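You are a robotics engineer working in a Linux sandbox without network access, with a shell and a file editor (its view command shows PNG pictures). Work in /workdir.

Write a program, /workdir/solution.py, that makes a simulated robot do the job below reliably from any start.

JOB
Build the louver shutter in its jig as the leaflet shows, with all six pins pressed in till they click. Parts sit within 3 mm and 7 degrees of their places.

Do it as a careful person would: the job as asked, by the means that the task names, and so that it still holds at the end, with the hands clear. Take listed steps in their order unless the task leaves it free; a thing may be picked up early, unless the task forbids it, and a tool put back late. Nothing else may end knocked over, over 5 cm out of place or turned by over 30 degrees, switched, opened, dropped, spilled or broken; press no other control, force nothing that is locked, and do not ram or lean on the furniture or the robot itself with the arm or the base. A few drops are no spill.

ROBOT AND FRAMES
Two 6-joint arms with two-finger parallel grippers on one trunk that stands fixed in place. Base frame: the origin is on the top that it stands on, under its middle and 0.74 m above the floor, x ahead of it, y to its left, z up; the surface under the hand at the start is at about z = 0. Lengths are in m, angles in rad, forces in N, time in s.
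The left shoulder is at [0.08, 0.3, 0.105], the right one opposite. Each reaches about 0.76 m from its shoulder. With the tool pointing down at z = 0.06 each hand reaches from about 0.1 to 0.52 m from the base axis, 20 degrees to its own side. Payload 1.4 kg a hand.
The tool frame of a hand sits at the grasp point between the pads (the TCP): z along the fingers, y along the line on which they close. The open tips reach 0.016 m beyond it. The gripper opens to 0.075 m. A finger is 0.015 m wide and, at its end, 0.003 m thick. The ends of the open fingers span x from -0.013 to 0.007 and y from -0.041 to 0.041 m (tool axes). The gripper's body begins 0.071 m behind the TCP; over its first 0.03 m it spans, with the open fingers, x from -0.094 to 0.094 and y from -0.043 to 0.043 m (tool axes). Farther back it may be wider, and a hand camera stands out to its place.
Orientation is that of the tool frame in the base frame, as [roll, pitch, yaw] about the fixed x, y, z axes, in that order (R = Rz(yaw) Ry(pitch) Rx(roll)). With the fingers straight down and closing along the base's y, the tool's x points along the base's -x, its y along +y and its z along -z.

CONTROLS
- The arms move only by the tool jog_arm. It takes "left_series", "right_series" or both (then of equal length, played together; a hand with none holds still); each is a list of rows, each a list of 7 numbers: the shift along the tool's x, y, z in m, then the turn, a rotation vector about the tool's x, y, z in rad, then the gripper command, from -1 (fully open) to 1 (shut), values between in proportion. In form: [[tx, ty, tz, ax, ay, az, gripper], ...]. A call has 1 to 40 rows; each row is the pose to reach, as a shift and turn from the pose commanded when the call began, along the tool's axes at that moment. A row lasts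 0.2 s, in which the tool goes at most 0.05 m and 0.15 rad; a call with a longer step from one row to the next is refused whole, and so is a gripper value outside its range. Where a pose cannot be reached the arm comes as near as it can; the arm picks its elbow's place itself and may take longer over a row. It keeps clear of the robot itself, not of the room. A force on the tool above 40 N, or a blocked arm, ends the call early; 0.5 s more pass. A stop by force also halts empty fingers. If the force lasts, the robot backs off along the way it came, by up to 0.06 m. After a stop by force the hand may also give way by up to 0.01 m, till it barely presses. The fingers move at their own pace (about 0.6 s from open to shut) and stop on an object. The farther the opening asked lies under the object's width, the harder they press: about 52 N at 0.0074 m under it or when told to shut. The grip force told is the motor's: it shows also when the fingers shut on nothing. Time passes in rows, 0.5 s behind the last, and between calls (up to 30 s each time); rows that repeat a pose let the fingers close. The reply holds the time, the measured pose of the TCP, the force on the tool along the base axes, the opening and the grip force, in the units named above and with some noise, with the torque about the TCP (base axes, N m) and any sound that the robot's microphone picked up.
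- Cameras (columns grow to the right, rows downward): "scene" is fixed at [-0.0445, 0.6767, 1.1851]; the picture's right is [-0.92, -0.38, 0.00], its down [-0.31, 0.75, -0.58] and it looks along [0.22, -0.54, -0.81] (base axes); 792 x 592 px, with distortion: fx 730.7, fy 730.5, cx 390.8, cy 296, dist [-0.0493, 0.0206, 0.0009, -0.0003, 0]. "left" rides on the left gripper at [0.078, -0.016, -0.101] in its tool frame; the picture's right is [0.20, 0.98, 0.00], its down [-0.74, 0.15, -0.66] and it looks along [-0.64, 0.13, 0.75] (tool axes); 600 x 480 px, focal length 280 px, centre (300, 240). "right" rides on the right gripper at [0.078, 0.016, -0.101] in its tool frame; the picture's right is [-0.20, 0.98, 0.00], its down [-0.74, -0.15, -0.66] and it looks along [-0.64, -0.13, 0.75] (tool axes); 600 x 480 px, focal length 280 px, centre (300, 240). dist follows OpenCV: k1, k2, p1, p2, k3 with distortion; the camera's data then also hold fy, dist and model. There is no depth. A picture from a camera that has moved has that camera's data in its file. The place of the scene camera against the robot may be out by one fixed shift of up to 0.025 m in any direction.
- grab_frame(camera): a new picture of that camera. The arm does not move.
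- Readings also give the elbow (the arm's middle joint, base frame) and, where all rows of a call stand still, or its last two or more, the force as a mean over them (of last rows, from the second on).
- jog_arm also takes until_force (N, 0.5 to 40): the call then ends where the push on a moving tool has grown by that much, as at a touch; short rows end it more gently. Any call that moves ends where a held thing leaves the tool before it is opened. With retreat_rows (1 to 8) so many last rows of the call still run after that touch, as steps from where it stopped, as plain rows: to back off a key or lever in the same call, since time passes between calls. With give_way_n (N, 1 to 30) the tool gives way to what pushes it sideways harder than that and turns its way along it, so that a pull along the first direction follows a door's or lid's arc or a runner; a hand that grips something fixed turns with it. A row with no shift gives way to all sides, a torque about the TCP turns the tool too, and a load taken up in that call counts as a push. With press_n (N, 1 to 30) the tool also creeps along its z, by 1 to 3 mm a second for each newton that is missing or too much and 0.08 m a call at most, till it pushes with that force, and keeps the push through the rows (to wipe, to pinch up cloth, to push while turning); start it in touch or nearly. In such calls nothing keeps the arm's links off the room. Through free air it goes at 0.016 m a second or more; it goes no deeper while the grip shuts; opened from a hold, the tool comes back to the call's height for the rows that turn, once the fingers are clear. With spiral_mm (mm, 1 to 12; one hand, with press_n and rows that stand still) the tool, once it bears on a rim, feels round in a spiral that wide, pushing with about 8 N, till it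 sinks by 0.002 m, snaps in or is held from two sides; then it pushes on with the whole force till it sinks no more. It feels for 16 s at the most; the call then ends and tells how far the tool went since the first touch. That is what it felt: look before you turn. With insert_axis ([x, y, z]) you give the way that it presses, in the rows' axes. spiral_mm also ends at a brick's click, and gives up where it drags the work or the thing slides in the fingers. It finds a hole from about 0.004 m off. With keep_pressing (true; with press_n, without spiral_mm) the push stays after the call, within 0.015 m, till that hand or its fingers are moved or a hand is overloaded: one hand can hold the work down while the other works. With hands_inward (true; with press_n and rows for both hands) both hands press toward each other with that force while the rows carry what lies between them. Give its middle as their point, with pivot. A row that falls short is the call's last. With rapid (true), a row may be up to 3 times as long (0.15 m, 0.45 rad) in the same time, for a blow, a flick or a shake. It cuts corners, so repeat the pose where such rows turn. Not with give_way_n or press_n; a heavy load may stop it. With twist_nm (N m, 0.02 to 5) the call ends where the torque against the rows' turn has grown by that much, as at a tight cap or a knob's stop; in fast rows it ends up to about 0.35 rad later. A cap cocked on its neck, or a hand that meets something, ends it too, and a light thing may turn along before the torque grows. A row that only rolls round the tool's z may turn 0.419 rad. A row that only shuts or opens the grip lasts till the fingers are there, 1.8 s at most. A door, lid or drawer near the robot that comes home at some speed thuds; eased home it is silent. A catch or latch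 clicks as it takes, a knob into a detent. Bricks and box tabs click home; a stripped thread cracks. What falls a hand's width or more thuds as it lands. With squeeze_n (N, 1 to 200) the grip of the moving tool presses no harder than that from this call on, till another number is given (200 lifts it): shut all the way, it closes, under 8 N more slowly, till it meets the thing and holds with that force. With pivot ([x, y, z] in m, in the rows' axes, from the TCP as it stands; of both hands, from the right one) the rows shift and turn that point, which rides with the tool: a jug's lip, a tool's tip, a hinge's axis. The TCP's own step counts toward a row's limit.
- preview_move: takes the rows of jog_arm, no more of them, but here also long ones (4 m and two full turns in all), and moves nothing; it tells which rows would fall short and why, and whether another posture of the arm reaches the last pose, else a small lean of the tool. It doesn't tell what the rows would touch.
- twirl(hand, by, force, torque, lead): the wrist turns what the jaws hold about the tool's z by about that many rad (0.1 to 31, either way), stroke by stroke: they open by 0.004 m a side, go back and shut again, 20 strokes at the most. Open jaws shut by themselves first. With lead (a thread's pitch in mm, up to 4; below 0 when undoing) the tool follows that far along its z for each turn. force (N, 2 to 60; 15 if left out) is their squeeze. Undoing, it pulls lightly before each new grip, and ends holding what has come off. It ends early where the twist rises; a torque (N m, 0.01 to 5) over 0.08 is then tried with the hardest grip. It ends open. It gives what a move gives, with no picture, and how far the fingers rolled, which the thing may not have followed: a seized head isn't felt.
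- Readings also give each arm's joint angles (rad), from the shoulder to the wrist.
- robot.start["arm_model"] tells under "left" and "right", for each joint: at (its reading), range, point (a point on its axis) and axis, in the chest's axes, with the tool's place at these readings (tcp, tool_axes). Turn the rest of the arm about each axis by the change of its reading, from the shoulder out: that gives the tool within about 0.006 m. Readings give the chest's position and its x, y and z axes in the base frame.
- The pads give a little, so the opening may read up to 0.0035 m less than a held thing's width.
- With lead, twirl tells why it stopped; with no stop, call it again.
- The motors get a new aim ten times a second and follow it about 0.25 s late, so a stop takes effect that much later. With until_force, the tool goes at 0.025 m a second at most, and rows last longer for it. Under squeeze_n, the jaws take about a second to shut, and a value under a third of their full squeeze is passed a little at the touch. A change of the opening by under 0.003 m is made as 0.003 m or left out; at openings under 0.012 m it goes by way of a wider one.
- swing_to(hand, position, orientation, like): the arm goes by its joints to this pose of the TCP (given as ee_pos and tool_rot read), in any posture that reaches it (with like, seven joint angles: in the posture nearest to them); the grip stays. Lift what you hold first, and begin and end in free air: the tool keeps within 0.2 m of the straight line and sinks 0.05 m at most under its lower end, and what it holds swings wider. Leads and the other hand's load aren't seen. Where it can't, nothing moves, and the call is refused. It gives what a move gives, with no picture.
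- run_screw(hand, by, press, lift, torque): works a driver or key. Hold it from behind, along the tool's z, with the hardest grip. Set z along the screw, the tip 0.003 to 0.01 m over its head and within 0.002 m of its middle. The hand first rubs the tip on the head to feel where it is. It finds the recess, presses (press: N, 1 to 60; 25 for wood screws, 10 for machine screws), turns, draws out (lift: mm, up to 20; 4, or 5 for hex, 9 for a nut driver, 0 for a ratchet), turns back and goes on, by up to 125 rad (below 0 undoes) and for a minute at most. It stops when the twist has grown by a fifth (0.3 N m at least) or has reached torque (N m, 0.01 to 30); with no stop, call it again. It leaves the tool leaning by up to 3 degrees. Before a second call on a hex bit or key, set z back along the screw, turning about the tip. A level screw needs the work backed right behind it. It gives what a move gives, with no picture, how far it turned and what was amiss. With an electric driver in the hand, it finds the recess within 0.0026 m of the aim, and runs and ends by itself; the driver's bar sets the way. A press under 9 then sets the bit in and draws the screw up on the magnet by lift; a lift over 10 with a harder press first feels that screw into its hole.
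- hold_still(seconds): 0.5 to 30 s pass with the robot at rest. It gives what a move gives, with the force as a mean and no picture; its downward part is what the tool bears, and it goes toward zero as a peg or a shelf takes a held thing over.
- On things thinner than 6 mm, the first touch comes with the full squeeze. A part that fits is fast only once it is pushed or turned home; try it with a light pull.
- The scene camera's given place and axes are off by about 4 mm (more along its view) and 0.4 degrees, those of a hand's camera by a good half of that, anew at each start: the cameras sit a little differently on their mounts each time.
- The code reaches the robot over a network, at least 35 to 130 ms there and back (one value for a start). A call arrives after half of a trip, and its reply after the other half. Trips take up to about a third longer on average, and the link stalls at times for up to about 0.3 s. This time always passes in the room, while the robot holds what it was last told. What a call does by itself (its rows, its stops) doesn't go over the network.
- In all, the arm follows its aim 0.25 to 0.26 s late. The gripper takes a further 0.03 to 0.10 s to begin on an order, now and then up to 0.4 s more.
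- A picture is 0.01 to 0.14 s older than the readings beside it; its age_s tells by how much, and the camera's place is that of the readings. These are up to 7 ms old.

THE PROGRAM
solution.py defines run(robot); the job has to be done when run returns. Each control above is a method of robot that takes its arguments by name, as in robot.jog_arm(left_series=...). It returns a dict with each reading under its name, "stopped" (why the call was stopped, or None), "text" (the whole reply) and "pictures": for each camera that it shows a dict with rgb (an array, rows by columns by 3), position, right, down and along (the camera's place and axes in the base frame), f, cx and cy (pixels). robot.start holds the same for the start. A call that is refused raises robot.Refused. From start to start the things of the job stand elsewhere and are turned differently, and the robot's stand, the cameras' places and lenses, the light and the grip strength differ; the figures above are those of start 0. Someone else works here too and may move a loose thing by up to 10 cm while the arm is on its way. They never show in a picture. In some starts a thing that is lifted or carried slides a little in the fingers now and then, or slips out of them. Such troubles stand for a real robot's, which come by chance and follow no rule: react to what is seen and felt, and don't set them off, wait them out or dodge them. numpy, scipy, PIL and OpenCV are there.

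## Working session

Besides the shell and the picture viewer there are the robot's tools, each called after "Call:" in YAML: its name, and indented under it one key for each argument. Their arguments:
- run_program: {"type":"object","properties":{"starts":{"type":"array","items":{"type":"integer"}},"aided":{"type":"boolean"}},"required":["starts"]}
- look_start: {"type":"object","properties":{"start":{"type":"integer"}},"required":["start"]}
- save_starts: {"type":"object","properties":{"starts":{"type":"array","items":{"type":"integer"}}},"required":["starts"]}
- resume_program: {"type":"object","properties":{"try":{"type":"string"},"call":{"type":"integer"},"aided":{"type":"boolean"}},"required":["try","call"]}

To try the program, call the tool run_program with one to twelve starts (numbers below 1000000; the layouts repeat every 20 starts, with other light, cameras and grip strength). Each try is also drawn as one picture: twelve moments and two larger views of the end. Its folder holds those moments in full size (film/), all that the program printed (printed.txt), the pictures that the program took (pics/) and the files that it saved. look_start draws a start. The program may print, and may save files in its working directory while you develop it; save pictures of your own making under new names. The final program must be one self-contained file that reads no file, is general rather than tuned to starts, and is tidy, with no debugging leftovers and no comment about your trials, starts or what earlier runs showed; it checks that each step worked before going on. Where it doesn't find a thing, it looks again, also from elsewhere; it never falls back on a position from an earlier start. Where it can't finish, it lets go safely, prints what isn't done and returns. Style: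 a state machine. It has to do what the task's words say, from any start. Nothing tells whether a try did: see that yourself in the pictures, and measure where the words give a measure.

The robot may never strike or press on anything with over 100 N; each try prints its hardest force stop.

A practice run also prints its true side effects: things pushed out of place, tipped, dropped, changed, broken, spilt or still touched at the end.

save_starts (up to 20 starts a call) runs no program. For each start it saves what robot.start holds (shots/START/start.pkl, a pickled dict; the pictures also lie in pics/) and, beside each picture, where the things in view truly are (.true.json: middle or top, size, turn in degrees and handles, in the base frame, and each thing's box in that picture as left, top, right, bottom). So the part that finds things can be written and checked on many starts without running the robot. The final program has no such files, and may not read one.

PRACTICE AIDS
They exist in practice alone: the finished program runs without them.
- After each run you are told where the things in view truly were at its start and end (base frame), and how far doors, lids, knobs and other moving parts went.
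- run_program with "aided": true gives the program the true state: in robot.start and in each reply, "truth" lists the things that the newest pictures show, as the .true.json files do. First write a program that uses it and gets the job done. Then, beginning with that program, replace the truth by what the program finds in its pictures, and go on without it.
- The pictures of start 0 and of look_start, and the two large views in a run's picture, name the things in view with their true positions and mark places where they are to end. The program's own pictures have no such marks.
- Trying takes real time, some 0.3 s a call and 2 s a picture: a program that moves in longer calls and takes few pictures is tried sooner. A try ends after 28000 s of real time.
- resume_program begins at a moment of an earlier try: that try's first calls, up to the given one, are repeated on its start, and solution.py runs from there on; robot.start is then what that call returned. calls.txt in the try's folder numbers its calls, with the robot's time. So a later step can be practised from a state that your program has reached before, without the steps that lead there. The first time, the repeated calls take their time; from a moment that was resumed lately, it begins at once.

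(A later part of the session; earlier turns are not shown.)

```bash
cd /workdir; cat src/h_machine.py
```

```text
# ---------------------------------------------------------------- the state machine

class Job:
    """One seat to fill."""

    def __init__(self, kind, seat, name):
        self.kind, self.seat, self.name = kind, seat, name
        self.part, self.done = None, False
        self.presses = self.attempts = 0


class Builder:
    """Each state is a method that does one step and returns the next state.

    find_jig > calibrate > choose > [search] > fetch > route > [hand_over] > fit > check > judge > [press] > choose ... > finish
    Any trouble leads to recover, and too much of it to give_up."""

    TOUR = ((0.3, 0.0, 0.0, 0.05, 0.0), (0.24, 0.45, 0.7, 0.0, 0.0), (0.36, 0.7, -0.5, 0.3, 0.0),
            (0.42, 0.85, 0.0, 0.75, 0.0), (0.34, 0.3, 0.2, 0.2, 0.6), (0.28, 0.1, -0.3, 0.1, -0.45))
    GROUND = np.array(list(product(np.arange(-0.2, 0.3, 0.02), np.arange(-0.58, 0.59, 0.02))))
    MOST_STEPS, MOST_SETBACKS, MOST_LOOKS = 400, 10, 14

    def __init__(self, robot):
        self.robot, self.scene = robot, kit()
        self.frame = self.scene[1]
        self.arms = [Arm(robot, side, self.scene) for side in ("left", "right")]
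        self.jobs = [Job("rail", RAIL_SEAT, "middle rail")]
        for kind, seats in (("slat", SLAT_SEATS), ("strip", STRIP_SEATS), ("pin", PIN_SEATS)):
            self.jobs += [Job(kind, seat, f"{kind} {k + 1}") for k, seat in enumerate(seats)]
        self.job = self.plan = self.trouble = self.worker = None
        self.lost, self.views = [], []
        self.faults = Trouble, ValueError, cv2.error, robot.Refused
        self.setbacks = self.looks = 0
        self.hopes = {kind: np.full(len(self.GROUND), 0.003) for kind in KINDS}     # where a search is worth while
        self.hopes["pin"][(self.GROUND[:, 0] > -0.15) & (np.abs(self.GROUND[:, 1] + 0.365) < 0.18)] = 1
        self.patience = {"rail": 0, "slat": 0, "strip": 0, "pin": 8}                # looks to spend while there are other parts

    @property
    def seat(self):
        return self.frame.pose @ self.job.seat

    @property
    def holder(self):
        return next((arm for arm in self.arms if arm.held is not None), None)

    def other(self, arm):
        return self.arms[1 - self.arms.index(arm)]

    def loose(self):
        return [body for body in self.scene if body.kind == self.job.kind and not body.fitted]

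    def lose(self, part):
        self.scene.remove(part)
        self.lost.append(part)
        part.fitted = part.aloft = False
        distance = np.linalg.norm(self.GROUND - part.pose[:2, 3], axis=1)
        self.hopes[part.kind] += 3 * np.exp(-(distance / (0.09 + 0.3 * part.shape.boxes[0, 1, 0])) ** 2)
        self.patience[part.kind] = max(self.patience[part.kind], 4)

    def survey(self, targets, weights):
        """Takes the better placed camera to where it sees most of the targets."""
        arm, tool = vantage(self.arms, targets, weights, 0.27)
        self.other(arm).park()
        arm.asked = FULL_OPENING
        arm.travel(tool)
        return arm

    def count_pins(self, view):
        """Judges anew which pins lie where a view reaches. One is doubted where none was to be had before."""
        self.views = self.views[-9:] + [view]
        shown = [pin for pin in self.loose() if view.shows(view.project(head_of(pin)), 15) and np.linalg.norm(head_of(pin) - view.eye) < 0.3]
        self.scene[:] = [body for body in self.scene if body not in shown]
        around = obstacles(self.arms[0], None)
        for pin in find_pins(self.views, [head_of(pin) for pin in shown] + round_spots(view, around), around):
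            pin.doubt += 0.5 * sum(np.linalg.norm(gap(pin.pose, old.pose)[:3]) < 12 * MM for old in self.lost)
            self.scene.append(pin)

    def run(self, state):
        for _ in range(self.MOST_STEPS):
            try:
                state = state()
            except self.faults as trouble:
                self.trouble, state = trouble, self.recover
            if state is None:
                break
        self.finish()

    def find_jig(self):
        """Each arm finds the jig in its first picture, or else from other places above the table."""
        for arm, outward in zip(self.arms, (1, -1)):
            places = [(0.3, 0.3, 0.15), (0.27, 0.17, 0.17), (0.36, 0.24, 0.2)]
            while not arm.find_jig(arm.picture()):
                if not places:
                    raise Trouble("the jig is not to be seen")
                arm.jog([pose(np.multiply(places.pop(0), (1, outward, 1)), DOWN)])
        return self.calibrate

    def calibrate(self):
        """Each arm looks at the jig from a few postures, well above it, and learns its own errors."""
        for arm, inward in zip(self.arms, (-1, 1)):
            sightings = 0
            for radius, bearing, roll, pitch, lean in self.TOUR:
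                R = turn(inward * bearing * Z)
                T = pose(arm.chain.points[0] * (1, 1, 0) + radius * R[:, 0] + 0.14 * Z,
                         R @ turn(inward * lean * X) @ upright(inward * roll, pitch))
                arm.travel(arm.model.base @ T)
                sightings += arm.look().oriented
            arm.park()
            if sightings < 4:
                raise Trouble("the jig is not where it seemed to be")
        return self.choose

    def choose(self):
        job = next((job for job in self.jobs if not job.done), None)
        if job is None:
            return None
        if job is not self.job:
            self.job, self.setbacks, self.looks = job, 0, 0
        parts = self.loose()
        known = sum(body.kind == job.kind and (body.fitted or body.doubt < 0.8) for body in self.scene)
        if not parts or self.patience[job.kind] > 0 and known < sum(other.kind == job.kind for other in self.jobs):
            return self.search
        self.plan = plan_pick(self.arms, parts, self.seat)
        if self.plan is None:
            for part in parts:
                part.leeway += 1 * MM
                if part.leeway > 3.5 * MM:
                    self.lose(part)
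            raise Trouble(f"no hand gets at a {job.kind}")
        return self.fetch

    def search(self):
        """One look at the likeliest place that has not been looked at."""
        kind, hopes = self.job.kind, self.hopes[self.job.kind]
        self.looks += 1
        self.patience[kind] -= 1
        if self.looks > self.MOST_LOOKS and not self.loose():
            self.trouble = f"no {kind} is to be found"
            return self.give_up
        around = obstacles(self.arms[0], None)
        ground = np.c_[self.GROUND, support(self.GROUND, around) + 2 * MM]
        view = self.survey(ground, hopes).look()
        hopes[in_sight(view, ground, around, 0.28) > 0] *= 0.25
        if kind == "pin":
            self.count_pins(view)
            return self.choose
        part = next(part for part in self.lost if part.kind == kind)
        if not find_plank([view], part, around):
            return self.choose
        part.rest, points = part.pose, apply(part.pose, part.shape.filling)
        if not find_plank([self.survey(points, np.ones(len(points))).look(), view], part, around):
            return self.choose
        self.lost.remove(part)
        self.scene.insert(2, part)
        part.rest, part.strayed, part.leeway = part.pose, True, 0
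        return self.judge if part is self.job.part else self.choose

    def fetch(self):
        part, arm, grip = self.plan
        self.job.part, self.job.attempts = None, 0
        self.other(arm).park()
        pick_up(arm, part, grip)
        return self.route

    def route(self):
        """Decides whether the hand that holds the part can fit it, has to hand it over, or had better take it anew."""
        arm = self.holder
        self.other(arm).park()
        self.job.attempts += 1
        if self.job.attempts > 5:
            return self.put_down
        in_hand = berth(arm, arm.held, self.seat, arm.in_hand, arm.grip.width)[1]
        if in_hand is not None and arm.grip.final:
            arm.hold(arm.held, in_hand)
            return self.fit
        self.plan = plan_pass(arm, self.other(arm), self.seat)
        return self.put_down if self.plan is None else self.hand_over

    def hand_over(self):
        hand_over(self.holder, self.other(self.holder), *self.plan)
        return self.route

    def put_down(self):
        put_down(self.holder)
        raise Trouble("the part has to be taken anew")

    def fit(self):
        self.worker = self.holder
        self.job.part, self.job.presses, self.worker.heard = self.worker.held, 0, ""
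        Fitting(self.worker, self.frame, self.job.seat, self.job.part).fit()
        return self.check

    def check(self):
        """A pin is home once it has clicked; anything else is looked at, if need be from several sides."""
        arm, part, seat = self.worker, self.job.part, self.seat
        part.pose = part.rest = seat
        if part.kind == "pin" and "snap" in arm.heard:
            self.job.done = True
            return self.choose
        if part.kind == "slat":
            overhead = (pose(seat[:3, 3] + (-0.015, -back, 0.075), turn(lean * DEG * X) @ DOWN) for lean, back in ((15, 0.02), (35, 0.04)))
            arm.travel(next(filter(arm.reaches, overhead), arm.tool))
        near = spread((0.7, 1, 0.7), (1.5, 0.3, 0.3), seat[:3, :3])
        wide = spread((2, 2, 10), (2, 2, 1) if part.kind == "strip" else (3, 4, 2), seat[:3, :3])
        for again in (False, True, True):
            if again:
                points = apply(seat, part.shape.filling)
                arm = self.survey(points, np.ones(len(points)))
            if refine(arm, look_at_frame(arm, self.frame), part, [near, wide], least=0.68):
                return self.judge
        raise Missing(part)

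    def judge(self):
        job = self.job
        beside, proud = misfit(job.part, self.seat)
        job.part.fitted = beside < 3 * MM
        if job.part.fitted and proud < 2.5 * MM and (job.kind != "pin" or job.presses > 1):
            job.done = True
            return self.choose
        if job.part.fitted and job.presses < 3:
            return self.press
        job.part.fitted = False
        self.scene.insert(2, self.scene.pop(self.scene.index(job.part)))
        raise Trouble(f"the {job.name} is not in its seat")

    def press(self):
        part = self.job.part
        self.job.presses += 1
        self.worker, in_hand = plan_press(self.arms, part, self.seat)
        self.worker.in_hand, self.worker.heard = in_hand, ""
        self.other(self.worker).park()
        Fitting(self.worker, self.frame, self.job.seat, part).press(max(misfit(part, self.seat)[1] / MM, 2))
        return self.check

    def recover(self):
        """Gets the hands clear, notes what has gone missing, and takes the job up where it stands."""
        print("trouble:", self.trouble)
        self.setbacks += 1
        if isinstance(self.trouble, Missing):
            self.lose(self.trouble.part)
        if self.setbacks > self.MOST_SETBACKS:
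            return self.give_up
        if self.job is None:
            return self.find_jig
        for arm in self.arms:
            arm.jog([arm.aim] * 2)
            if arm.tool[2, 3] < 0.075:
                arm.rise(0.02)
        if self.holder is not None:
            return self.route
        return self.check if self.job.part is not None and self.job.part.fitted and not self.job.done else self.choose

    def give_up(self):
        print("giving up:", self.trouble)
        return None

    def finish(self):
        """Lays down what is still held, takes the hands clear and tells what is not done."""
        for arm in self.arms if self.job is not None else ():
            for step in [put_down] * 2 + [Arm.park] * 2:
                try:
                    if step is Arm.park or arm.held is not None:
                        step(arm)
                except self.faults as trouble:
                    print("trouble:", trouble)
        undone = [job.name for job in self.jobs if not job.done]
        print("not done: " + ", ".join(undone) if undone else "the shutter is built")


def run(robot):
    builder = Builder(robot)
    builder.run(builder.find_jig)
```

```bash
cd /workdir; cat src/f_plan.py
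```

```text
# ---------------------------------------------------------------- grips and plans

HALF_TURNS = np.array([np.eye(4)] + [pose(rotation=turn(np.pi * axis)) for axis in (X, Y, Z)])
SPINS = np.array([pose(rotation=turn(angle * DEG * Z)) for angle in range(0, 360, 10)])


class Grip:
    """A way to hold a part: the tool's pose in the part's frame, and the way back in the tool's own."""

    def __init__(self, place, away, width, opening, cost, spot):
        self.pose, self.away, self.width, self.opening, self.cost, self.spot = place, away, width, opening, cost, spot

    @property
    def final(self):
        """Whether a part can be fitted with this grip."""
        return self.spot in ("sides", "end")

    def on(self, part_pose, back=0.0):
        return part_pose @ self.pose @ pose(back * self.away)

    def turned(self, symmetry):
        return Grip(symmetry @ self.pose, self.away, self.width, self.opening, self.cost, self.spot)


def plank_grips(shape, spot, opening, depths, alongs):
    """Grips on a plank's "sides", as it is fitted, or on its "top" and bottom; earlier values are preferred."""
    quarter = int(spot == "top")
    width, height = np.roll(shape.boxes[0, 1, 1:], quarter)
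    grips = []
    for (i, along), (k, depth), pitch in product(enumerate(alongs), enumerate(depths), np.arange(-3, 7) * 0.1):
        R = upright(0, pitch)
        place = pose((along * MM - TIP * R[0, 2], 0, height - depth * MM - np.min(TIP_CORNERS @ R[2])), R)
        grips.append(Grip(pose(rotation=turn(quarter * 90 * DEG * X)) @ place, R[2], 2 * width, opening * MM,
                          0.2 * i + 0.3 * k + abs(pitch) + 2 * pitch ** 2 + quarter, spot))
    return grips


def pin_grips():
    """Grips on a pin's "shank", from its side or its point, on its "head" from the side, and on that from the "end"."""
    grips = []

    def add_shank(place, away, cost):
        grips.extend(Grip(place, away, 5.6 * MM, opening * MM, cost + extra, "shank") for opening, extra in ((21, 0), (14, 0.3), (10, 1.2)))

    pad = np.concatenate([finger_slice(z, 1, 0, 0.5) for z in np.arange(-8, 15.6, 0.5)]) * MM
    level = pose(rotation=turn(90 * DEG * Y))
    for backward, pitch, depth in product((0, 1), np.arange(-30, 31, 10) * DEG, (5, 3.5)):
        R = upright(np.pi * backward, pitch)
        along, _, height = R @ pad.T
        lift = -depth * MM - height.min()
        at_axis, by_head = along[height + lift < 0], along[height + lift < 7.5 * MM]
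        cost = 0.2 * (5 - depth) + 0.5 * abs(pitch) + 3 * max(abs(pitch) - 0.35, 0)
        shift = 3 * MM - by_head.min()
        contact = 11.8 * MM - shift - at_axis.min()
        if contact > 4.5 * MM:
            add_shank(level @ pose((shift, 0, lift), R), R[2], cost + 0.5 * backward + 0.1 * (8.8 - contact / MM))
        if backward:
            grips += [Grip(level @ pose((-1.2 * MM - at_axis.max(), 0, lift), R), R[2], 15 * MM, opening * MM, cost + extra, "head")
                      for opening, extra in ((23, 0), (19, 0.9))]
    for tilt in np.array([0, 20, -20, 38, -38]) * DEG:
        R, point = turn(tilt * Y), np.array([(1 + 6 * tilt) * MM, 0, TIP])
        origin = point + R[:, 2] * (np.max((TIP_CORNERS - point) @ R[:, 2]) + 3 * MM)
        add_shank(inverse(pose(origin, R)), -R[:, 2], 0.2 + 0.3 * abs(tilt))
    for tilt in np.array([0, 10, 20, 30, 38, 44]) * DEG:
        R, point = turn(tilt * Y) @ DOWN, np.array([(1 + 6 * tilt) * MM, 0, TIP])
        origin = point + R[:, 2] * (np.min((TIP_CORNERS - point) @ R[:, 2]) - 1.5 * MM)
        grips.append(Grip(inverse(pose(origin, R)), R[:, 2], 15 * MM, 24 * MM, 3 * tilt ** 2, "end"))
    return grips


class Kind:
    """What there is to know for handling one kind of part; lengths count along a seat's z."""

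    def __init__(self, symmetries, grips, hover, shortfall=0.0):
        self.symmetries, self.basic_grips, self.hover, self.shortfall = symmetries, grips, hover, shortfall
        self.grips = [grip.turned(symmetry) for grip in grips for symmetry in symmetries]


KINDS = {
    "rail": Kind(HALF_TURNS, plank_grips(RAIL, "sides", 48, (13,), (-15, 0, 15, -35, 35))
                 + plank_grips(RAIL, "top", 46, (13,), (0, -35, 35)), 0.045),
    "slat": Kind(HALF_TURNS, plank_grips(SLAT, "sides", 22, (9, 6), (-15, 0, 15, -35, 35))
                 + plank_grips(SLAT, "top", 43, (8, 4.5), (0, -25, 25, -45, 45)), 0.068, 0.023),
    "strip": Kind(HALF_TURNS, plank_grips(STRIP, "sides", 46, (6,), (0, -20, 20, -45, 45))
                  + plank_grips(STRIP, "top", 24, (12,), (0, -50, 50)), 0.03),
    "pin": Kind(SPINS, pin_grips(), 0.035),
}


def hand_room(tools, opening, bodies):
    """How far the hand stays from the bodies at the tightest of the poses."""
    return clearance(apply_each(np.array(tools), hand_points(round(opening / MM))), bodies).min()


def obstacles(arm, part):
    return [body for body in arm.scene if body.kind != "hand" and body is not part]


def shortfall(arm, part, seat, in_hand, width):
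    """How far before its seat a part has to be let go for the hand to stay clear; None if too far."""
    for short in np.r_[np.arange(0, KINDS[part.kind].shortfall, 3 * MM), KINDS[part.kind].shortfall]:
        if hand_room([seat @ pose(short * Z) @ inverse(in_hand)], width, obstacles(arm, part)) > (0.5 * MM if short else -0.5 * MM):
            return short
    return None


def berth(arm, part, seat, in_hand, width):
    """The cost of fitting a part as it lies in a hand, and its pose in the hand as the seat has it."""
    kind = KINDS[part.kind]
    grips = kind.symmetries @ inverse(in_hand)
    ease = np.minimum(*(arm.model.ease(seat @ pose(height * Z) @ grips) for height in (0, kind.hover)))
    ease[(seat @ grips)[:, 2, 2] > -0.55] = -1
    for k in np.argsort(-ease)[:6]:
        short = shortfall(arm, part, seat, inverse(grips[k]), width) if ease[k] > 0 else None
        if short is not None:
            return 3 * (0.35 - ease[k]) + 10 * short, inverse(grips[k])
    return np.inf, None


def fitting_grips(arm, part, seat):
    """The grips with which an arm could fit a part, each with its cost."""
    costs = [(grip.cost + berth(arm, part, seat, inverse(grip.pose), grip.width)[0], grip) for grip in KINDS[part.kind].basic_grips if grip.final]
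    return [(cost, grip) for cost, grip in costs if cost < np.inf]


def pick_grips(arm, part):
    """The grips with which an arm reaches a resting part from above, each with its cost, the cheapest first."""
    grips = [grip for grip in KINDS[part.kind].grips if part.pose[2, :3] @ grip.pose[:3, 2] < -0.65]
    if not grips:
        return []
    tools = np.array([[grip.on(part.pose, back) for grip in grips] for back in (0, 0.035)])
    ease = arm.model.ease(tools).min(0)
    costs = np.array([grip.cost for grip in grips]) + 3 * (0.35 - ease) + 2 * np.abs(tools[0, :, 2, 1])
    for failure in arm.failures:
        costs += np.exp(-np.sum(((tools[0] - failure)[:, :3] / (0.7, 0.7, 0.7, 0.03)) ** 2, (1, 2)))
    return [(costs[k], grips[k]) for k in np.argsort(costs) if ease[k] > 0]


def pick_room(arm, part, grip):
    tools = [shifted(grip.on(part.pose, back * MM), 2 * MM * Z) for back in (0, 7, 15, 30)]
    return hand_room(tools, grip.opening, obstacles(arm, part)) + part.leeway


def plan_pick(arms, parts, seat):
    """The part, arm and grip with which a seat is filled most easily, handovers included; planks go by their turn."""
    final = {arm: min([cost for cost, _ in fitting_grips(arm, parts[0], seat)] + [9]) for arm in arms}
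    options = []
    for part, (arm, other) in product(parts, (arms, arms[::-1])):
        for cost, grip in pick_grips(arm, part):
            passed = {"shank": 1 + final[other], "head": 1.5 + final[arm]}.get(grip.spot, min(1 + final[other], 2 + final[arm]))
            cost += part.doubt + (0 if part.kind == "pin" else 4 * parts.index(part))
            options.append((cost + (0 if grip.spot == "sides" else passed), cost, passed, part, arm, grip))
    best, plan = np.inf, None
    for least, cost, passed, part, arm, grip in sorted(options, key=lambda o: o[0]):
        if least >= best:
            break
        room = pick_room(arm, part, grip)
        if room > 1.2 * MM:
            direct = berth(arm, part, seat, inverse(grip.pose), grip.width)[0] if grip.spot == "sides" else np.inf
            cost += min(direct, passed) + 0.4 * max(4 - room / MM, 0)
            if cost < best:
                best, plan = cost, (part, arm, grip)
    return plan


def plan_press(arms, part, seat):
    """The arm whose shut fingertips get at the top of a seated part most easily, and the part's pose in its hand."""
    top = apply(seat, part.shape.boxes[:, 1, 2].max() * Z)
    tools = np.array([pose(top, upright(yaw * DEG, pitch)) @ pose((-1 * MM, 0, -TIP)) for yaw in range(0, 360, 30) for pitch in (0, 0.2, 0.4)])
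    room = np.array([hand_room([tool], 0, obstacles(arms[0], part)) for tool in tools])
    merit = np.array([arm.model.ease(tools) + 50 * np.minimum(room, 2 * MM) - 0.5 * tools[:, 2, 2] for arm in arms])
    which, k = np.unravel_index(merit.argmax(), merit.shape)
    return arms[which], inverse(tools[k]) @ seat


def room_between_hands(giver, grip):
    """The least gap between the hands while a grip takes over what the giver holds."""
    giving, part = pose(Z), pose(Z) @ giver.in_hand
    closed = [Body("hand", hand_shape(round(width / MM)), T) for width, T in ((giver.grip.width, giving), (grip.width, grip.on(part)))]
    coming = hand_room([grip.on(part, back * MM) for back in (0, 12, 35)], grip.opening, closed[:1])
    if coming < 2 * MM:
        return coming
    return min(coming, hand_room([giving @ pose(back * MM * giver.grip.away) for back in (0, 12, 35)], giver.grip.opening, closed[1:]))


def meeting(giver, taker, options):
    """The best of the taker's grips, and a pose in the air at which both hands reach the part at ease."""
    middle = apply(giver.model.base, (0.27, 0, 0.16))
    giving = np.array([inverse(giver.in_hand) @ pose(back * giver.grip.away) for back in (0, 0.05)])

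    def score(places, chosen):
        total = -2 * places[:, 2, 3] - 0.25 * np.array([options[k][0] for k in chosen])
        taking = np.array([[grip.on(np.eye(4), back) for _, grip in options] for back in (0, 0.06)])[:, chosen]
        ease = []
        for arm, tools in ((giver, places @ giving[:, None]), (taker, places @ taking)):
            ease.append(arm.model.ease(tools).min(0))
            lowest = apply_each(tools[0], HAND_CORNERS)[..., 2].min(1)
            total += 0.12 * -(tools[0] @ arm.mount)[:, 2, 2] - 10 * np.maximum(0.085 - lowest, 0)
        return total + ease[0] + ease[1] + np.where(np.minimum(*ease) > 0.03, 0, 3 * np.minimum(*ease) - 1), np.minimum(*ease)

    count = 4000
    places = poses(middle + RANDOM.uniform(-1, 1, (count, 3)) * (0.07, 0.1, 0.05), Rotation.from_quat(RANDOM.normal(size=(count, 4))).as_matrix())
    chosen = RANDOM.integers(len(options), size=count)
    for size in (0.3, 0.15, 0.07):
        order = np.argsort(-score(places, chosen)[0])[:30]
        order = np.r_[order, np.repeat(order, 30)]
        nudge = size * RANDOM.normal(size=(len(order), 6)) * (np.arange(len(order)) >= 30)[:, None]
        places = poses(np.clip(places[order, :3, 3] + 0.1 * nudge[:, :3], middle - (0.09, 0.14, 0.06), middle + (0.09, 0.14, 0.07)),
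                       Rotation.from_rotvec(nudge[:, 3:]).as_matrix() @ places[order, :3, :3])
        chosen = chosen[order]
    total, ease = score(places, chosen)
    around = obstacles(giver, giver.held)
    for k in np.argsort(-total)[:150]:
        grip = options[chosen[k]][1]
        tools = [grip.on(places[k], back) for back in (0, 0.06)] + list(places[k] @ giving)
        if ease[k] > 0.03 and min(hand_room(tools, 0.03, around), clearance(apply(places[k], giver.held.shape.points), around).min()) > 0.02:
            return grip, places[k]
    return None


def plan_pass(giver, taker, seat):
    """A handover after which the taker can fit the part, or else one that lets the giver take it anew."""
    kind = KINDS[giver.held.kind]
    relays = [(grip.cost, grip) for grip in kind.basic_grips if grip.spot in ("sides", "shank")]
    for wanted in (fitting_grips(taker, giver.held, seat), relays):
        options = []
        for cost, basic in sorted(wanted, key=lambda w: w[0]):
            if len(options) >= 16 and cost > min(option[0] for option in options) + 0.8:
                break
            for grip in map(basic.turned, kind.symmetries[::max(len(kind.symmetries) // 12, 1)]):
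                room = room_between_hands(giver, grip) / MM
                crossed = 1 - abs((giver.in_hand @ grip.pose)[1, 1]) if giver.held.kind == "pin" else 1
                if room > 2:
                    options.append((cost + 0.5 * max(4.5 - room, 0) + 0.05 * max(10 - room, 0) + 0.5 * (1 - crossed), grip))
        options.sort(key=lambda o: o[0])
        for count in (16, 60) if options else ():
            plan = meeting(giver, taker, options[:count])
            if plan is not None:
                return plan
    return None


def in_sight(view, targets, bodies, reach):
    """How squarely from above a view shows each target within a range."""
    sight = targets - view.eye
    distance = np.linalg.norm(sight, axis=1)
    shown = view.shows(view.project(targets), 25) & (distance < reach) & (cast(view.eye, unit(sight), bodies)[0] > distance - 12 * MM)
    return shown * -sight[:, 2] / distance


def vantage(arms, targets, weights, reach):
    """The arm and pose from which a camera has most of the weighted targets in view within a range."""
    count, best, around = 500, (0, None, None), obstacles(arms[0], None)
    spots = targets[RANDOM.choice(len(targets), count, p=weights / weights.sum())]
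    for arm in arms:
        spots[:, 2] = np.maximum(reach * RANDOM.uniform(0.3, 0.45, count), 0.085)
        places = spots + RANDOM.normal(size=(count, 3)) * (0.05, 0.05, 0)
        outward = places - apply(arm.model.base, arm.chain.points[0])
        yaws = np.arctan2(outward[:, 1], outward[:, 0]) + RANDOM.normal(0, 0.6, count)
        tools = poses(places, [upright(yaw, pitch) for yaw, pitch in zip(yaws, RANDOM.uniform(-0.35, 0.6, count))])
        view = arm.view_of(arm.robot.start["pictures"][arm.side])
        for tool in tools[arm.model.ease(tools) > 0.05]:
            view.camera = tool @ arm.mount
            if weights @ in_sight(view, targets, [], reach) > best[0] and hand_room([tool], arm.opening, around) > 0.025:
                best = max(best, (weights @ in_sight(view, targets, around, reach), arm, tool), key=lambda b: b[0])
    if best[1] is None:
        raise Trouble("no camera gets a view")
    return best[1:]


def resting_place(arm):
    """A pose of the tool at which what it holds lies level and free, away from the frame."""
    part, count = arm.held, 4000
    around, points = obstacles(arm, part), apply(arm.in_hand, part.shape.filling)
    spots = RANDOM.uniform((-0.16, -0.52, 0), (0.22, 0.52, 0), (count, 3))
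    level = min((upright(0, pitch) for pitch in np.arange(-0.7, 0.9, 0.02)), key=lambda R: np.ptp(points @ R[2]))
    tools = poses(spots, turns(Z, RANDOM.uniform(-np.pi, np.pi, count)) @ level)
    thirds = depths(tools, points, around).reshape(count, 3, -1).max(2)
    tools[:, 2, 3] = np.maximum(thirds.max(1), depths(tools, TIP_CORNERS, around).max(1)) + 1 * MM
    even = tools[:, 2, 3] - thirds[:, [0, 2]].min(1) < 3.5 * MM
    if part.kind == "pin":
        ground = depths(tools, (0.025 * SPINS[::4, :3, 0]) @ level + arm.in_hand[:3, 3], around)
        even = np.ptp(ground, axis=1) < 1 * MM
    outside = np.all(np.any(np.abs(apply_each(tools, points)[..., :2]) > (0.125, 0.21), axis=2), axis=1)
    tools = tools[even & outside & (arm.model.ease(tools) > 0.1)]
    others = [body for body in around if body.kind not in ("jig", "frame")]
    for least in (0.02, 0.005):
        for tool in tools[np.argsort(-arm.model.ease(tools))]:
            if clearance(apply(tool, points) + 0.03 * Z, around).min() > 0.02 and clearance(apply(tool, points), others, False).min() > least \
                    and hand_room([shifted(tool, 3 * MM * Z)], arm.grip.opening, around) > 2 * MM:
                return tool
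    raise Trouble(f"there is no place to put the {part.kind} down")
```

```bash
cd /workdir/tmp; cat lg.sh; cat ../dev/rec.py | head -120; ls ../runs | tail -15
```

```text
#!/bin/bash
# lg.sh run from to : log lines between calls
awk -v a=$2 -v b=$3 '$1>=a && $1<=b' /workdir/runs/$1/log.txt | grep -v "${4:-orient ok\|CHOOSE}" | cut -c1-170

# ---- development recorder
import pickle, time, sys, traceback
np.set_printoptions(precision=2, suppress=True, linewidth=200)
LOG, VIEWS, SAVES, OUT, last_view = [], [], {}, open('log.txt', 'w'), [None]
BEGUN, CAP_SECONDS = time.time(), 4300
def md(g): return np.asarray(g) * np.r_[[1e3] * 3, [1 / DEG] * 3]
def fm(v, p=1): return '[' + ' '.join('%.*f' % (p, x) for x in v) + ']'
def note(*a): print(REC.n, *a, file=OUT, flush=True)
class Rec:
    def __init__(self, robot):
        self.r, self.start, self.n, self.Refused, self.t = robot, robot.start, 0, robot.Refused, 0
    def __getattr__(self, name):
        def call(**kw):
            self.n += 1
            if time.time() - BEGUN > CAP_SECONDS or self.n > 1800: raise RuntimeError('development cap reached')
            out = getattr(self.r, name)(**kw)
            if name != 'grab_frame':
                self.t = out['t']
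                LOG.append(('call', self.n, name, kw, {k: v for k, v in out.items() if k != 'pictures'}))
                extra = [l for l in out['text'].split('\n') if l and not l.startswith(('t:', 'left_', 'right_', 'chest', 'left joints', 'right joints'))]
                if extra: note('   TEXT', extra)
            elif out.get('truth'):
                LOG.append(('pic', self.n, kw['camera'], out.get('truth')))
            return out
        return call
def callers(): return '<'.join(f.name for f in traceback.extract_stack()[::-1] if not f.name.startswith('w_') and f.name not in ('callers', 'look', 'snap', 'look_at_frame'))[:28].split('<run')[0]
def record(arm, view):
    VIEWS[-1].update(camera=view.camera.copy(), tool=arm.tool, opening=arm.opening, mount=arm.mount, scene=[(b.kind, b.pose.copy(), b.fixed) for b in arm.scene], hands=[b.shape.boxes[0, :, 1] for b in arm.scene if b.kind == 'hand'])
def patch():
    global refine, locate_body, locate_camera, sight
    sight0 = sight
    def w_sight(arm, part, loose):
        old = part.pose; sight0(arm, part, loose); record(arm, last_view[0])
        if part.kind == 'pin': note('      pin at', fm(part.pose[:3, 3] / MM), fm(part.pose[:3, 2], 2), fm(md(gap(old, part.pose))))
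    sight = w_sight
    snap, orient, creep, refine0, lb, lc = Arm.snap, Arm.orient, Arm.creep, refine, locate_body, locate_camera
    last = {'m': Match()}
    def w_snap(arm):
        view = last_view[0] = snap(arm); VIEWS.append(dict(tag=callers(), n=REC.n, h=arm.side, f=view.focal)); record(arm, view); return view
    def w_lb(*a, **k): last['m'] = lb(*a, **k); last.setdefault('all', []).append(last['m']); return last['m']
    def w_lc(*a, **k): last['m'] = lc(*a, **k); return last['m']
    def w_orient(arm, view, *a):
        old = arm.tool; ok = orient(arm, view, *a); record(arm, view); m = last['m']
        note('  ', arm.side[0], VIEWS[-1]['tag'], 'orient', 'ok' if ok else 'FAILED', m.count, '%.2f' % m.share, fm(md(gap(old, arm.tool)))); return ok
    def w_refine(arm, view, body, *a, **k):
        old = body.pose; last['all'] = []; ok = refine0(arm, view, body, *a, **k); record(arm, view); g = gap(old, body.pose)
        if body is arm.held or body.kind == 'pin' and body.pose[2, 3] > 0.08: R = arm.tool[:3, :3]; g = np.r_[g[:3] @ R, g[3:] @ R]
        if body.kind != 'frame' or not ok: note('     ', body.kind, 'held' if body is arm.held else 'at ' + fm(body.pose[:3, 3] / MM), 'ok' if ok else 'FAILED', ' / '.join('%d %.2f %.0f' % (m.count, m.share, m.merit) for m in last['all']), fm(md(g)))
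        return ok
    def w_creep(arm, *goals, **k):
        ok = creep(arm, *goals, **k); note('  ', arm.side[0], callers(), 'miss', fm(md(gap(goals[-1], arm.tool))), 'F', fm(arm.reply[arm.side + '_wrist_force']), arm.opening); return ok
    Arm.snap, Arm.orient, Arm.creep, refine, locate_body, locate_camera = w_snap, w_orient, w_creep, w_refine, w_lb, w_lc
import io
def shared(): return dict(robot=REC, PIN=PIN, LEAFLET=LEAFLET, WALL=WALL, RAIL=RAIL, SLAT=SLAT, STRIP=STRIP, **{c.__name__: c for c in (Shape, Body, Arm, Chain, Calibration, Grip, Job)})
def freeze(b, state):
    names = {id(v): k for k, v in shared().items()}
    class P(pickle.Pickler):
        def persistent_id(s, o): return names.get(id(o), 'reply' if isinstance(o, dict) and 'left_ee_pos' in o else 'view' if isinstance(o, View) else None)
    f = io.BytesIO(); P(f).dump({k: v for k, v in vars(b).items() if k not in STATES + ['trouble', 'faults']})
    import zlib
    return dict(state=state, job=b.job.name if b.job else None, blob=zlib.compress(f.getvalue()))
def thaw(b, s):
    import zlib
    class U(pickle.Unpickler):
        def persistent_load(u, k): return REC.r.start if k == 'reply' else shared().get(k)
    vars(b).update(U(io.BytesIO(zlib.decompress(s['blob']))).load())
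    for x in [b] + b.scene + b.lost: x.views = []
RESUME = None
def tweak(b): pass
def run(robot):
    global REC
    REC = Rec(robot); patch()
    if RESUME: REC.start = RESUME['start']; REC.n = RESUME['n']
    b = Builder(REC); tweak(b)
    def wrap(name, f):
        def w_state():
            note('%s t=%.0f cpu=%.0f' % (name.upper(), REC.t, time.process_time()), b.job.name if b.job else '', b.trouble if name == 'recover' else '')
            if name in ('choose', 'route', 'search', 'press'): SAVES[REC.n] = freeze(b, name)
            if name == 'fetch': note('  plan', b.plan[1].side, b.plan[2].spot, '%.2f' % b.plan[2].cost, fm(b.plan[0].pose[:3, 3] / MM), fm(b.plan[2].on(b.plan[0].pose)[:3, 2], 2))
            if name == 'hand_over': note('  plan', b.plan[0].spot, '%.2f' % b.plan[0].cost, fm(b.plan[1][:3, 3] / MM), fm(b.plan[0].on(b.plan[1])[:3, 2], 2))
            if name == 'judge': note('  OFF', b.job.name, fm(md(gap(np.eye(4), inverse(b.seat) @ b.job.part.pose))), fm(np.array(misfit(b.job.part, b.seat)) / MM))
            if name == 'recover' and not isinstance(b.trouble, Trouble): note(''.join(traceback.format_exception(b.trouble)))
            known = list(b.scene)
            nxt = f()
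            if name == 'search':
                if VIEWS: record([a for a in b.arms if a.side == VIEWS[-1]['h']][0], last_view[0])
                for x in b.scene:
                    if x not in known and not any(y.kind == x.kind and np.linalg.norm(gap(x.pose, y.pose)[:3]) < 0.004 for y in known): note('  FOUND', x.kind, fm(x.pose[:3, 3] / MM), fm(turn_of(x.pose[:3, :3]) / DEG, 0), 'doubt %.1f' % x.doubt)
            return nxt
        return w_state
    for name in STATES:
        if hasattr(b, name): setattr(b, name, wrap(name, getattr(b, name)))
    try:
        if RESUME: thaw(b, RESUME['save'])
        b.run(getattr(b, RESUME['save']['state'] if RESUME else 'find_jig'))
    except Exception:
        note(traceback.format_exc()); raise
    finally:
        pickle.dump((LOG, VIEWS, SAVES, REC.start), open('log.pkl', 'wb'))
STATES = 'find_jig calibrate choose search fetch route hand_over fit check judge recover finish press put_down give_up'.split()
022_start7
022_start8
022_start9
023_start20
023_start21
023_start23
023_start24
023_start25
023_start26
023_start27
023_start28
023_start30
023_start33
023_start34
023_start38
```

```bash
cd /workdir/tmp; cat st.py v.py d3.py; cat dev.py | head -80
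```

```text
from dev import *
import io,zlib
class FakeRobot:
    class Refused(Exception): pass
def state(run,n=None):
    L=pickle.load(open(sorted(glob.glob(f'/workdir/runs/{run}/log.pkl'))[-1],'rb'))
    if n is None: return [(n,s['state'],s['job']) for n,s in L[2].items()]
    r=FakeRobot(); r.start=L[3]
    sh=dict(robot=r,PIN=PIN,LEAFLET=LEAFLET,WALL=WALL,RAIL=RAIL,SLAT=SLAT,STRIP=STRIP,**{c.__name__:c for c in (Shape,Body,Arm,Chain,Calibration,Grip,Job)})
    class U(pickle.Unpickler):
        def persistent_load(u,k): return r.start if k=='reply' else sh.get(k)
    b=Builder.__new__(Builder); vars(b).update(U(io.BytesIO(zlib.decompress(L[2][n]['blob']))).load()); return b
def fm(v,p=1): return '['+' '.join('%.*f'%(p,x) for x in v)+']'
from dev import *
# v.py run cols scale idx... [k=kinds] [c=x0,y0,x1,y1]
LOG,V=load(sys.argv[1]); a=[x for x in sys.argv[4:] if '=' not in x]; o=dict(x.split('=') for x in sys.argv[4:] if '=' in x); sc=float(sys.argv[3])
if not a: print([(e['tag'],e['n']) for e in V.values()]); sys.exit()
ims=[overlay(V[int(i)],sc,o['k'].split(',') if 'k' in o else None) if o.get('k')!='none' else draw(mkview(V[int(i)])[0],[],sc) for i in a]
if 'c' in o:
    x0,y0,x1,y1=(int(int(x)*sc) for x in o['c'].split(',')); ims=[im[y0:y1,x0:x1].copy() for im in ims]
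    for im,i in zip(ims,a): cv2.putText(im,'%s %s'%(V[int(i)]['tag'],V[int(i)]['n']),(5,18),0,0.6,(0,255,255),2)
tile(ims,int(sys.argv[2]),'a.png')
from dev import *
# d3.py cols start:call:x,y,z ... crops about a world point
ims=[]; cache={}
for a in sys.argv[2:]:
    s,ns,p=a.split(':'); p=np.array(list(map(float,p.split(','))))*MM
    if s not in cache: cache[s]=load(s if '_' in s else '022_start'+s)[1]
    for n in ns.split(','):
        v,S=mkview(cache[s][int(n)]); c=np.clip(v.project(p),32,v.size-33).astype(int)
        im=cv2.resize(v.rgb[c[1]-32:c[1]+32,c[0]-32:c[0]+32,::-1][::-1,::-1].astype(np.uint8),None,fx=3,fy=3,interpolation=cv2.INTER_CUBIC)
        cv2.putText(im,'%s:%s %d,%d'%(s[-2:],n,p[0]*1e3,p[1]*1e3),(3,12),0,0.42,(0,0,255),1); ims.append(im)
tile(ims,int(sys.argv[1]),'a.png')
import sys,glob,pickle,time
sys.path[:0]=['/workdir/src','/workdir/tmp']
for f in sorted(glob.glob('/workdir/src/[a-y]_*.py')): exec(compile(open(f).read(),f,'exec'))
np.set_printoptions(precision=3,suppress=True,linewidth=200)
def draw(view,lines,sc=2):
    im=cv2.resize(view.rgb[:,:,::-1].astype(np.uint8),None,fx=sc,fy=sc,interpolation=cv2.INTER_CUBIC)
    e=cv2.resize(cv2.morphologyEx(view.hidden.astype(np.uint8),cv2.MORPH_GRADIENT,np.ones((2,2))),None,fx=sc,fy=sc); im[e>0]=(0,200,200)
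    for m in lines:
        if m.line is None: continue
        for p,w in zip(m.line.pixels,m.weight):
            cv2.circle(im,tuple(int(v) for v in ((p+.5)*sc-.5)*8),8,(0,255,0) if w>0.15 else (0,0,255),-1,cv2.LINE_AA,3)
    return im[::-1,::-1].copy()
def tile(ims,cols,out):
    ims=list(ims)
    while len(ims)%cols: ims.append(np.zeros_like(ims[0]))
    cv2.imwrite(out,np.vstack([np.hstack(ims[i:i+cols]) for i in range(0,len(ims),cols)]))
SHAPES=dict(pin=PIN,hand=hand_shape(15),wall=WALL,jig=jig_shape(),frame=frame_shape(),leaflet=LEAFLET,rail=RAIL,slat=SLAT,strip=STRIP)
def load(run):
    d=sorted(glob.glob(f'/workdir/runs/{run}/log.pkl'))[-1]; L=pickle.load(open(d,'rb'))
    fs=sorted([f for f in glob.glob(d[:-7]+'pics/*.png') if not f.split('/')[-1].startswith('000_')],key=lambda f:int(f.split('/')[-1].split('_')[0]))
    for e,f in zip(L[1][::-1],fs[::-1]): e['file']=f
    return L[0],{e['n']:e for e in L[1]}
def mkview(e):
    rgb=cv2.imread(e['file'])[:,:,::-1]
    v=View(dict(rgb=rgb,f=e['f'],cx=300.,cy=240.),e['mount']); v.hidden=hand_mask(v,e['opening']); v.camera=e['camera'].copy()
    return v,[Body(k,SHAPES[k],p,f) for k,p,f in e['scene'] if k!='hand' or np.linalg.norm(p[:3,3]-e['tool'][:3,3])>1e-4]
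def overlay(e,sc=1.5,kinds=None):
    v,S=mkview(e); B=[b for b in S if len(b.shape.edges) and (kinds is None or b.kind in kinds)]
    w=copy(v); w.hidden=v.hidden&False; ms=[]
    if B:
        line=outline_of(v,B,S)
        if len(line.points): ms=[Match(line=line,weight=edge_peaks(v,line,1)[0].max(1))]
    im=draw(v,ms,sc)
    for b in S:
        if b.kind=='pin' and w.shows(v.project(b.pose[:3,3])) and (b.pose[:3,3]-v.eye)@v.camera[:3,2]>0.02:
            for p in silhouette_of(w,b,[]).pixels[::2]: cv2.circle(im,tuple(int(x) for x in ((v.size-1-p+.5)*sc-.5)*8),5,(255,0,255),-1,cv2.LINE_AA,3)
    cv2.putText(im,'%s %s'%(e['tag'],e['n']),(5,18),0,0.6,(0,255,255),2); return im
def md(g): return np.asarray(g) * np.r_[[1e3] * 3, [1 / DEG] * 3]
```

```bash
cd /workdir/tmp; n=$(grep "CHOOSE.*pin 5" ../runs/023_start38/log.txt | tail -1 | cut -d' ' -f1); ./lg.sh 023_start38 $n 2000 "orient ok\|CHOOSE\|miss" | head -90
```

```text
558 CHECK t=1421 cpu=94 pin 5 
558 FETCH t=1421 cpu=94 pin 6 
558   plan right shank 0.45 [257.7 -291.2 7.1] [0.33 0.09 -0.94]
561       pin at [250.2 -293.1 7.5] [0.97 0.26 0.00] [-7.5 -1.9 0.4 0.0 -0.0 -180.0]
561 RECOVER t=1430 cpu=96 pin 6 the pin lies otherwise than planned for
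564 FETCH t=1435 cpu=97 pin 6 
564   plan right head 0.17 [250.2 -293.1 7.5] [0.33 0.09 -0.94]
566       pin at [256.6 -290.1 10.5] [-0.71 -0.45 -0.54] [6.4 3.0 3.0 43.1 16.6 -157.0]
566 RECOVER t=1437 cpu=99 pin 6 the pin lies otherwise than planned for
569 FETCH t=1443 cpu=99 pin 6 
569   plan right shank -0.00 [256.6 -290.1 10.5] [0.26 0.54 -0.80]
571       pin at [250.4 -292.9 7.5] [0.97 0.26 0.00] [-6.2 -2.8 -3.0 -43.1 -16.6 157.0]
571 RECOVER t=1445 cpu=101 pin 6 the pin lies otherwise than planned for
574 FETCH t=1451 cpu=101 pin 6 
574   plan right head 0.17 [250.4 -292.9 7.5] [0.33 0.09 -0.94]
576       pin at [258.1 -290.1 7.5] [-0.87 -0.50 0.00] [7.7 2.8 0.0 -0.0 0.0 -165.0]
576 RECOVER t=1453 cpu=103 pin 6 the pin lies otherwise than planned for
579 FETCH t=1459 cpu=104 pin 6 
579   plan right shank 0.45 [258.1 -290.1 7.5] [0.30 0.17 -0.94]
581       pin at [257.5 -289.4 7.8] [-0.86 -0.52 -0.00] [-0.6 0.7 0.3 0.1 -0.2 1.2]
586       pin at [251.1 -291.4 7.5] [1.00 -0.00 0.00] [-6.5 -2.0 -0.3 -0.4 -0.1 148.8]
587 RECOVER t=1480 cpu=108 pin 6 a straight move is out of reach
590 FETCH t=1483 cpu=109 pin 6 
590   plan right head 0.17 [251.1 -291.4 7.5] [0.34 -0.00 -0.94]
592       pin at [249.7 -293.5 7.5] [0.97 0.26 0.00] [-1.3 -2.1 0.0 0.0 -0.0 15.0]
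592 RECOVER t=1486 cpu=111 pin 6 the pin lies otherwise than planned for
595 FETCH t=1492 cpu=112 pin 6 
595   plan right head 0.09 [249.7 -293.5 7.5] [0.17 0.04 -0.98]
597       pin at [257.7 -290.0 7.7] [-0.90 -0.44 -0.01] [8.0 3.6 0.2 0.9 0.4 -168.9]
597 RECOVER t=1495 cpu=114 pin 6 the pin lies otherwise than planned for
600 FETCH t=1501 cpu=114 pin 6 
600   plan right shank 1.81 [257.7 -290.0 7.7] [0.65 -0.17 -0.74]
602       pin at [249.4 -294.0 7.6] [0.97 0.26 0.00] [-8.3 -4.0 -0.1 -0.9 -0.4 168.9]
602 RECOVER t=1505 cpu=117 pin 6 the pin lies otherwise than planned for
605 FETCH t=1511 cpu=117 pin 6 
605   plan right head 0.47 [249.4 -294.0 7.6] [0.25 0.40 -0.88]
607       pin at [257.6 -290.1 7.9] [-0.83 -0.56 -0.00] [8.2 3.9 0.3 0.3 0.2 -161.1]
607 RECOVER t=1514 cpu=119 pin 6 the pin lies otherwise than planned for
610 FETCH t=1520 cpu=120 pin 6 
610   plan right shank 1.81 [257.6 -290.1 7.9] [0.66 -0.08 -0.75]
612       pin at [255.1 -290.7 10.7] [-0.67 -0.43 -0.61] [-2.5 -0.6 2.8 17.3 -33.0 -2.2]
612 RECOVER t=1523 cpu=122 pin 6 the pin lies otherwise than planned for
615 FETCH t=1529 cpu=122 pin 6 
615   plan right shank -0.00 [255.1 -290.7 10.7] [0.22 0.67 -0.71]
617       pin at [249.9 -291.6 7.4] [0.97 -0.26 0.00] [-5.2 -0.9 -3.3 -47.1 -2.8 127.5]
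617 RECOVER t=1532 cpu=124 pin 6 the pin lies otherwise than planned for
617 GIVE_UP t=1532 cpu=124 pin 6 
617 FINISH t=1532 cpu=124 pin 6 
```

```bash
cd /workdir/tmp; n=$(grep "CHOOSE.*pin 4" ../runs/023_start30/log.txt | tail -1 | cut -d' ' -f1); ./lg.sh 023_start30 $n 2000 "orient ok\|CHOOSE\|miss" | head -120
```

```text
537 CHECK t=1393 cpu=90 pin 4 
537 FETCH t=1393 cpu=92 pin 5 
537   plan right shank 0.30 [-79.3 -214.6 19.5] [0.16 0.07 -0.98]
540       pin at [-78.9 -214.6 19.5] [-0.33 0.94 0.02] [0.4 -0.0 0.0 0.1 0.1 0.2]
545       pin at [-79.0 -214.7 19.3] [-0.33 0.94 0.02] [-0.1 -0.1 -0.2 0.0 0.2 0.4]
549       pin held ok 52 1.00 49 / 52 1.00 51 [1.1 0.0 -0.3 0.0 1.3 0.0]
549 ROUTE t=1430 cpu=96 pin 5 
549 HAND_OVER t=1430 cpu=96 pin 5 
549   plan end 0.09 [-15.5 -192.4 99.9] [0.18 -0.72 -0.67]
551       pin held ok 48 0.92 40 / 48 0.92 41 [0.2 0.1 -0.2 0.0 0.2 0.0]
553       pin at [-16.7 -190.9 96.7] ok 36 0.95 32 / 36 0.95 33 [-0.2 1.6 -0.4 0.1 -0.0 -0.0]
557       pin at [-16.9 -191.0 97.5] ok 43 1.00 37 / 43 1.00 37 [0.2 -0.6 -0.4 -0.0 -0.0 0.0]
562 ROUTE t=1461 cpu=97 pin 5 
563 FIT t=1465 cpu=97 pin 5 
565       pin held ok 41 0.98 29 / 40 0.95 29 [-0.2 -0.3 0.3 0.0 -0.7 -0.0]
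567       pin held ok 38 0.88 23 / 42 0.95 24 [0.1 -0.1 -0.0 0.0 -0.1 -0.0]
567       strip at [-84.0 0.1 44.9] ok 111 0.87 94 / 110 0.87 93 [0.0 0.5 -0.0 0.0 -0.0 0.1]
570    TEXT ['heard: snap']
573 CHECK t=1491 cpu=97 pin 5 
573 RECOVER t=1491 cpu=98 pin 6 no hand gets at a pin
575 RECOVER t=1494 cpu=99 pin 6 no hand gets at a pin
577 RECOVER t=1497 cpu=100 pin 6 no hand gets at a pin
579 FETCH t=1500 cpu=101 pin 6 
579   plan right head 1.07 [-1.8 -457.4 7.5] [0.30 0.17 -0.94]
582       pin at [-1.4 -456.4 7.5] [-0.94 -0.34 -0.01] [0.3 1.1 -0.0 0.1 -0.4 -9.9]
582 RECOVER t=1512 cpu=102 pin 6 the pin lies otherwise than planned for
585 RECOVER t=1517 cpu=103 pin 6 no hand gets at a pin
588 SEARCH t=1521 cpu=103 pin 6 
591   FOUND pin [-1.7 -457.0 7.5] [16 -88 17] doubt 0.5
591 RECOVER t=1531 cpu=110 pin 6 no hand gets at a pin
593 RECOVER t=1540 cpu=111 pin 6 no hand gets at a pin
595 RECOVER t=1543 cpu=112 pin 6 no hand gets at a pin
597 FETCH t=1546 cpu=113 pin 6 
597   plan right head 1.37 [-1.7 -457.0 7.5] [0.25 0.27 -0.93]
598    TEXT ['the right forearm leant on something, up to 18 N']
599    TEXT ['the right forearm leant on something, up to 36 N', 'hardest press of base, trunk or arm so far: 36 N']
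600       pin at [-1.8 -456.7 7.4] [-0.94 -0.34 -0.01] [-0.2 0.3 -0.1 0.3 -0.8 -1.1]
601    TEXT ['the right forearm leant on something, up to 39 N', 'hardest press of base, trunk or arm so far: 39 N', 'stops so far: 1', 'stopped in row 8 (right hand): th
602    TEXT ['hardest press of base, trunk or arm so far: 39 N', 'stops so far: 1']
603    TEXT ['the right forearm leant on something, up to 15 N', 'hardest press of base, trunk or arm so far: 39 N', 'stops so far: 1']
603 RECOVER t=1563 cpu=113 pin 6 the arm was stopped
604    TEXT ['the right forearm leant on something, up to 7 N', 'hardest press of base, trunk or arm so far: 39 N', 'stops so far: 1']
605    TEXT ['the right forearm leant on something, up to 7 N', 'hardest press of base, trunk or arm so far: 39 N', 'stops so far: 1']
606    TEXT ['the right forearm leant on something, up to 7 N', 'hardest press of base, trunk or arm so far: 39 N', 'stops so far: 1']
606 RECOVER t=1567 cpu=114 pin 6 no hand gets at a pin
607    TEXT ['hardest press of base, trunk or arm so far: 39 N', 'stops so far: 1']
608    TEXT ['hardest press of base, trunk or arm so far: 39 N', 'stops so far: 1']
608 SEARCH t=1570 cpu=114 pin 6 
609    TEXT ['hardest press of base, trunk or arm so far: 39 N', 'stops so far: 1']
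610   FOUND pin [-1.8 -456.8 7.4] [14 -88 15] doubt 1.0
610 SEARCH t=1577 cpu=119 pin 6 
611    TEXT ['hardest press of base, trunk or arm so far: 39 N', 'stops so far: 1']
612 SEARCH t=1586 cpu=128 pin 6 
613    TEXT ['hardest press of base, trunk or arm so far: 39 N', 'stops so far: 1']
614 SEARCH t=1596 cpu=138 pin 6 
615    TEXT ['hardest press of base, trunk or arm so far: 39 N', 'stops so far: 1']
616 RECOVER t=1610 cpu=148 pin 6 no hand gets at a pin
616 GIVE_UP t=1610 cpu=148 pin 6 
616 FINISH t=1610 cpu=148 pin 6 
617    TEXT ['hardest press of base, trunk or arm so far: 39 N', 'stops so far: 1']
```

```bash
cd /workdir/tmp; export OMP_NUM_THREADS=1; rm -f a.png; python3 d3.py 6 023_start38:560,565,570,575,580,585,591,596,601,606,611,616:254,-291,7 023_start30:581,590,600:-2,-457,7 2>&1 | tail -3; ls a.png; python3 v.py 023_start30 2 1 | tail -c 600;  python3 v.py 023_start38 2 1 | tail -c 600
```

```text
    v,S=mkview(cache[s][int(n)]); c=np.clip(v.project(p),32,v.size-33).astype(int)
               ~~~~~~~~^^^^^^^^
KeyError: 560
er<hand_over', 512), ('hand_over<hand_over', 514), ('hand_over<hand_over', 516), ('check<approach<pin<fit<fit<r', 524), ('check<approach<pin<fit<fit<r', 529), ('sight<pick_up<pick_up<fetch<', 540), ('sight<pick_up<pick_up<fetch<', 545), ('pick_up<pick_up<fetch', 549), ('hand_over<hand_over', 551), ('hand_over<hand_over', 553), ('hand_over<hand_over', 557), ('check<approach<pin<fit<fit<r', 565), ('check<approach<pin<fit<fit<r', 567), ('sight<pick_up<pick_up<fetch<', 582), ('search', 591), ('sight<pick_up<pick_up<fetch<', 600), ('search', 610), ('search', 612), ('search', 614), ('search', 616)]
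_over<hand_over', 540), ('hand_over<hand_over', 542), ('check<approach<pin<fit<fit<r', 550), ('check<approach<pin<fit<fit<r', 552), ('sight<pick_up<pick_up<fetch<', 561), ('sight<pick_up<pick_up<fetch<', 566), ('sight<pick_up<pick_up<fetch<', 571), ('sight<pick_up<pick_up<fetch<', 576), ('sight<pick_up<pick_up<fetch<', 581), ('sight<pick_up<pick_up<fetch<', 586), ('sight<pick_up<pick_up<fetch<', 592), ('sight<pick_up<pick_up<fetch<', 597), ('sight<pick_up<pick_up<fetch<', 602), ('sight<pick_up<pick_up<fetch<', 607), ('sight<pick_up<pick_up<fetch<', 612), ('sight<pick_up<pick_up<fetch<', 617)]ls: cannot access 'a.png': No such file or directory
```

```bash
cd /workdir/tmp; export OMP_NUM_THREADS=1; rm -f a.png; python3 d3.py 5 023_start38:561,566,571,576,581,586,592,597,602,607,612,617:254,-291,7 023_start30:582,591,600:-2,-457,7 2>&1 | tail -3; ls a.png
```

```text
a.png
```

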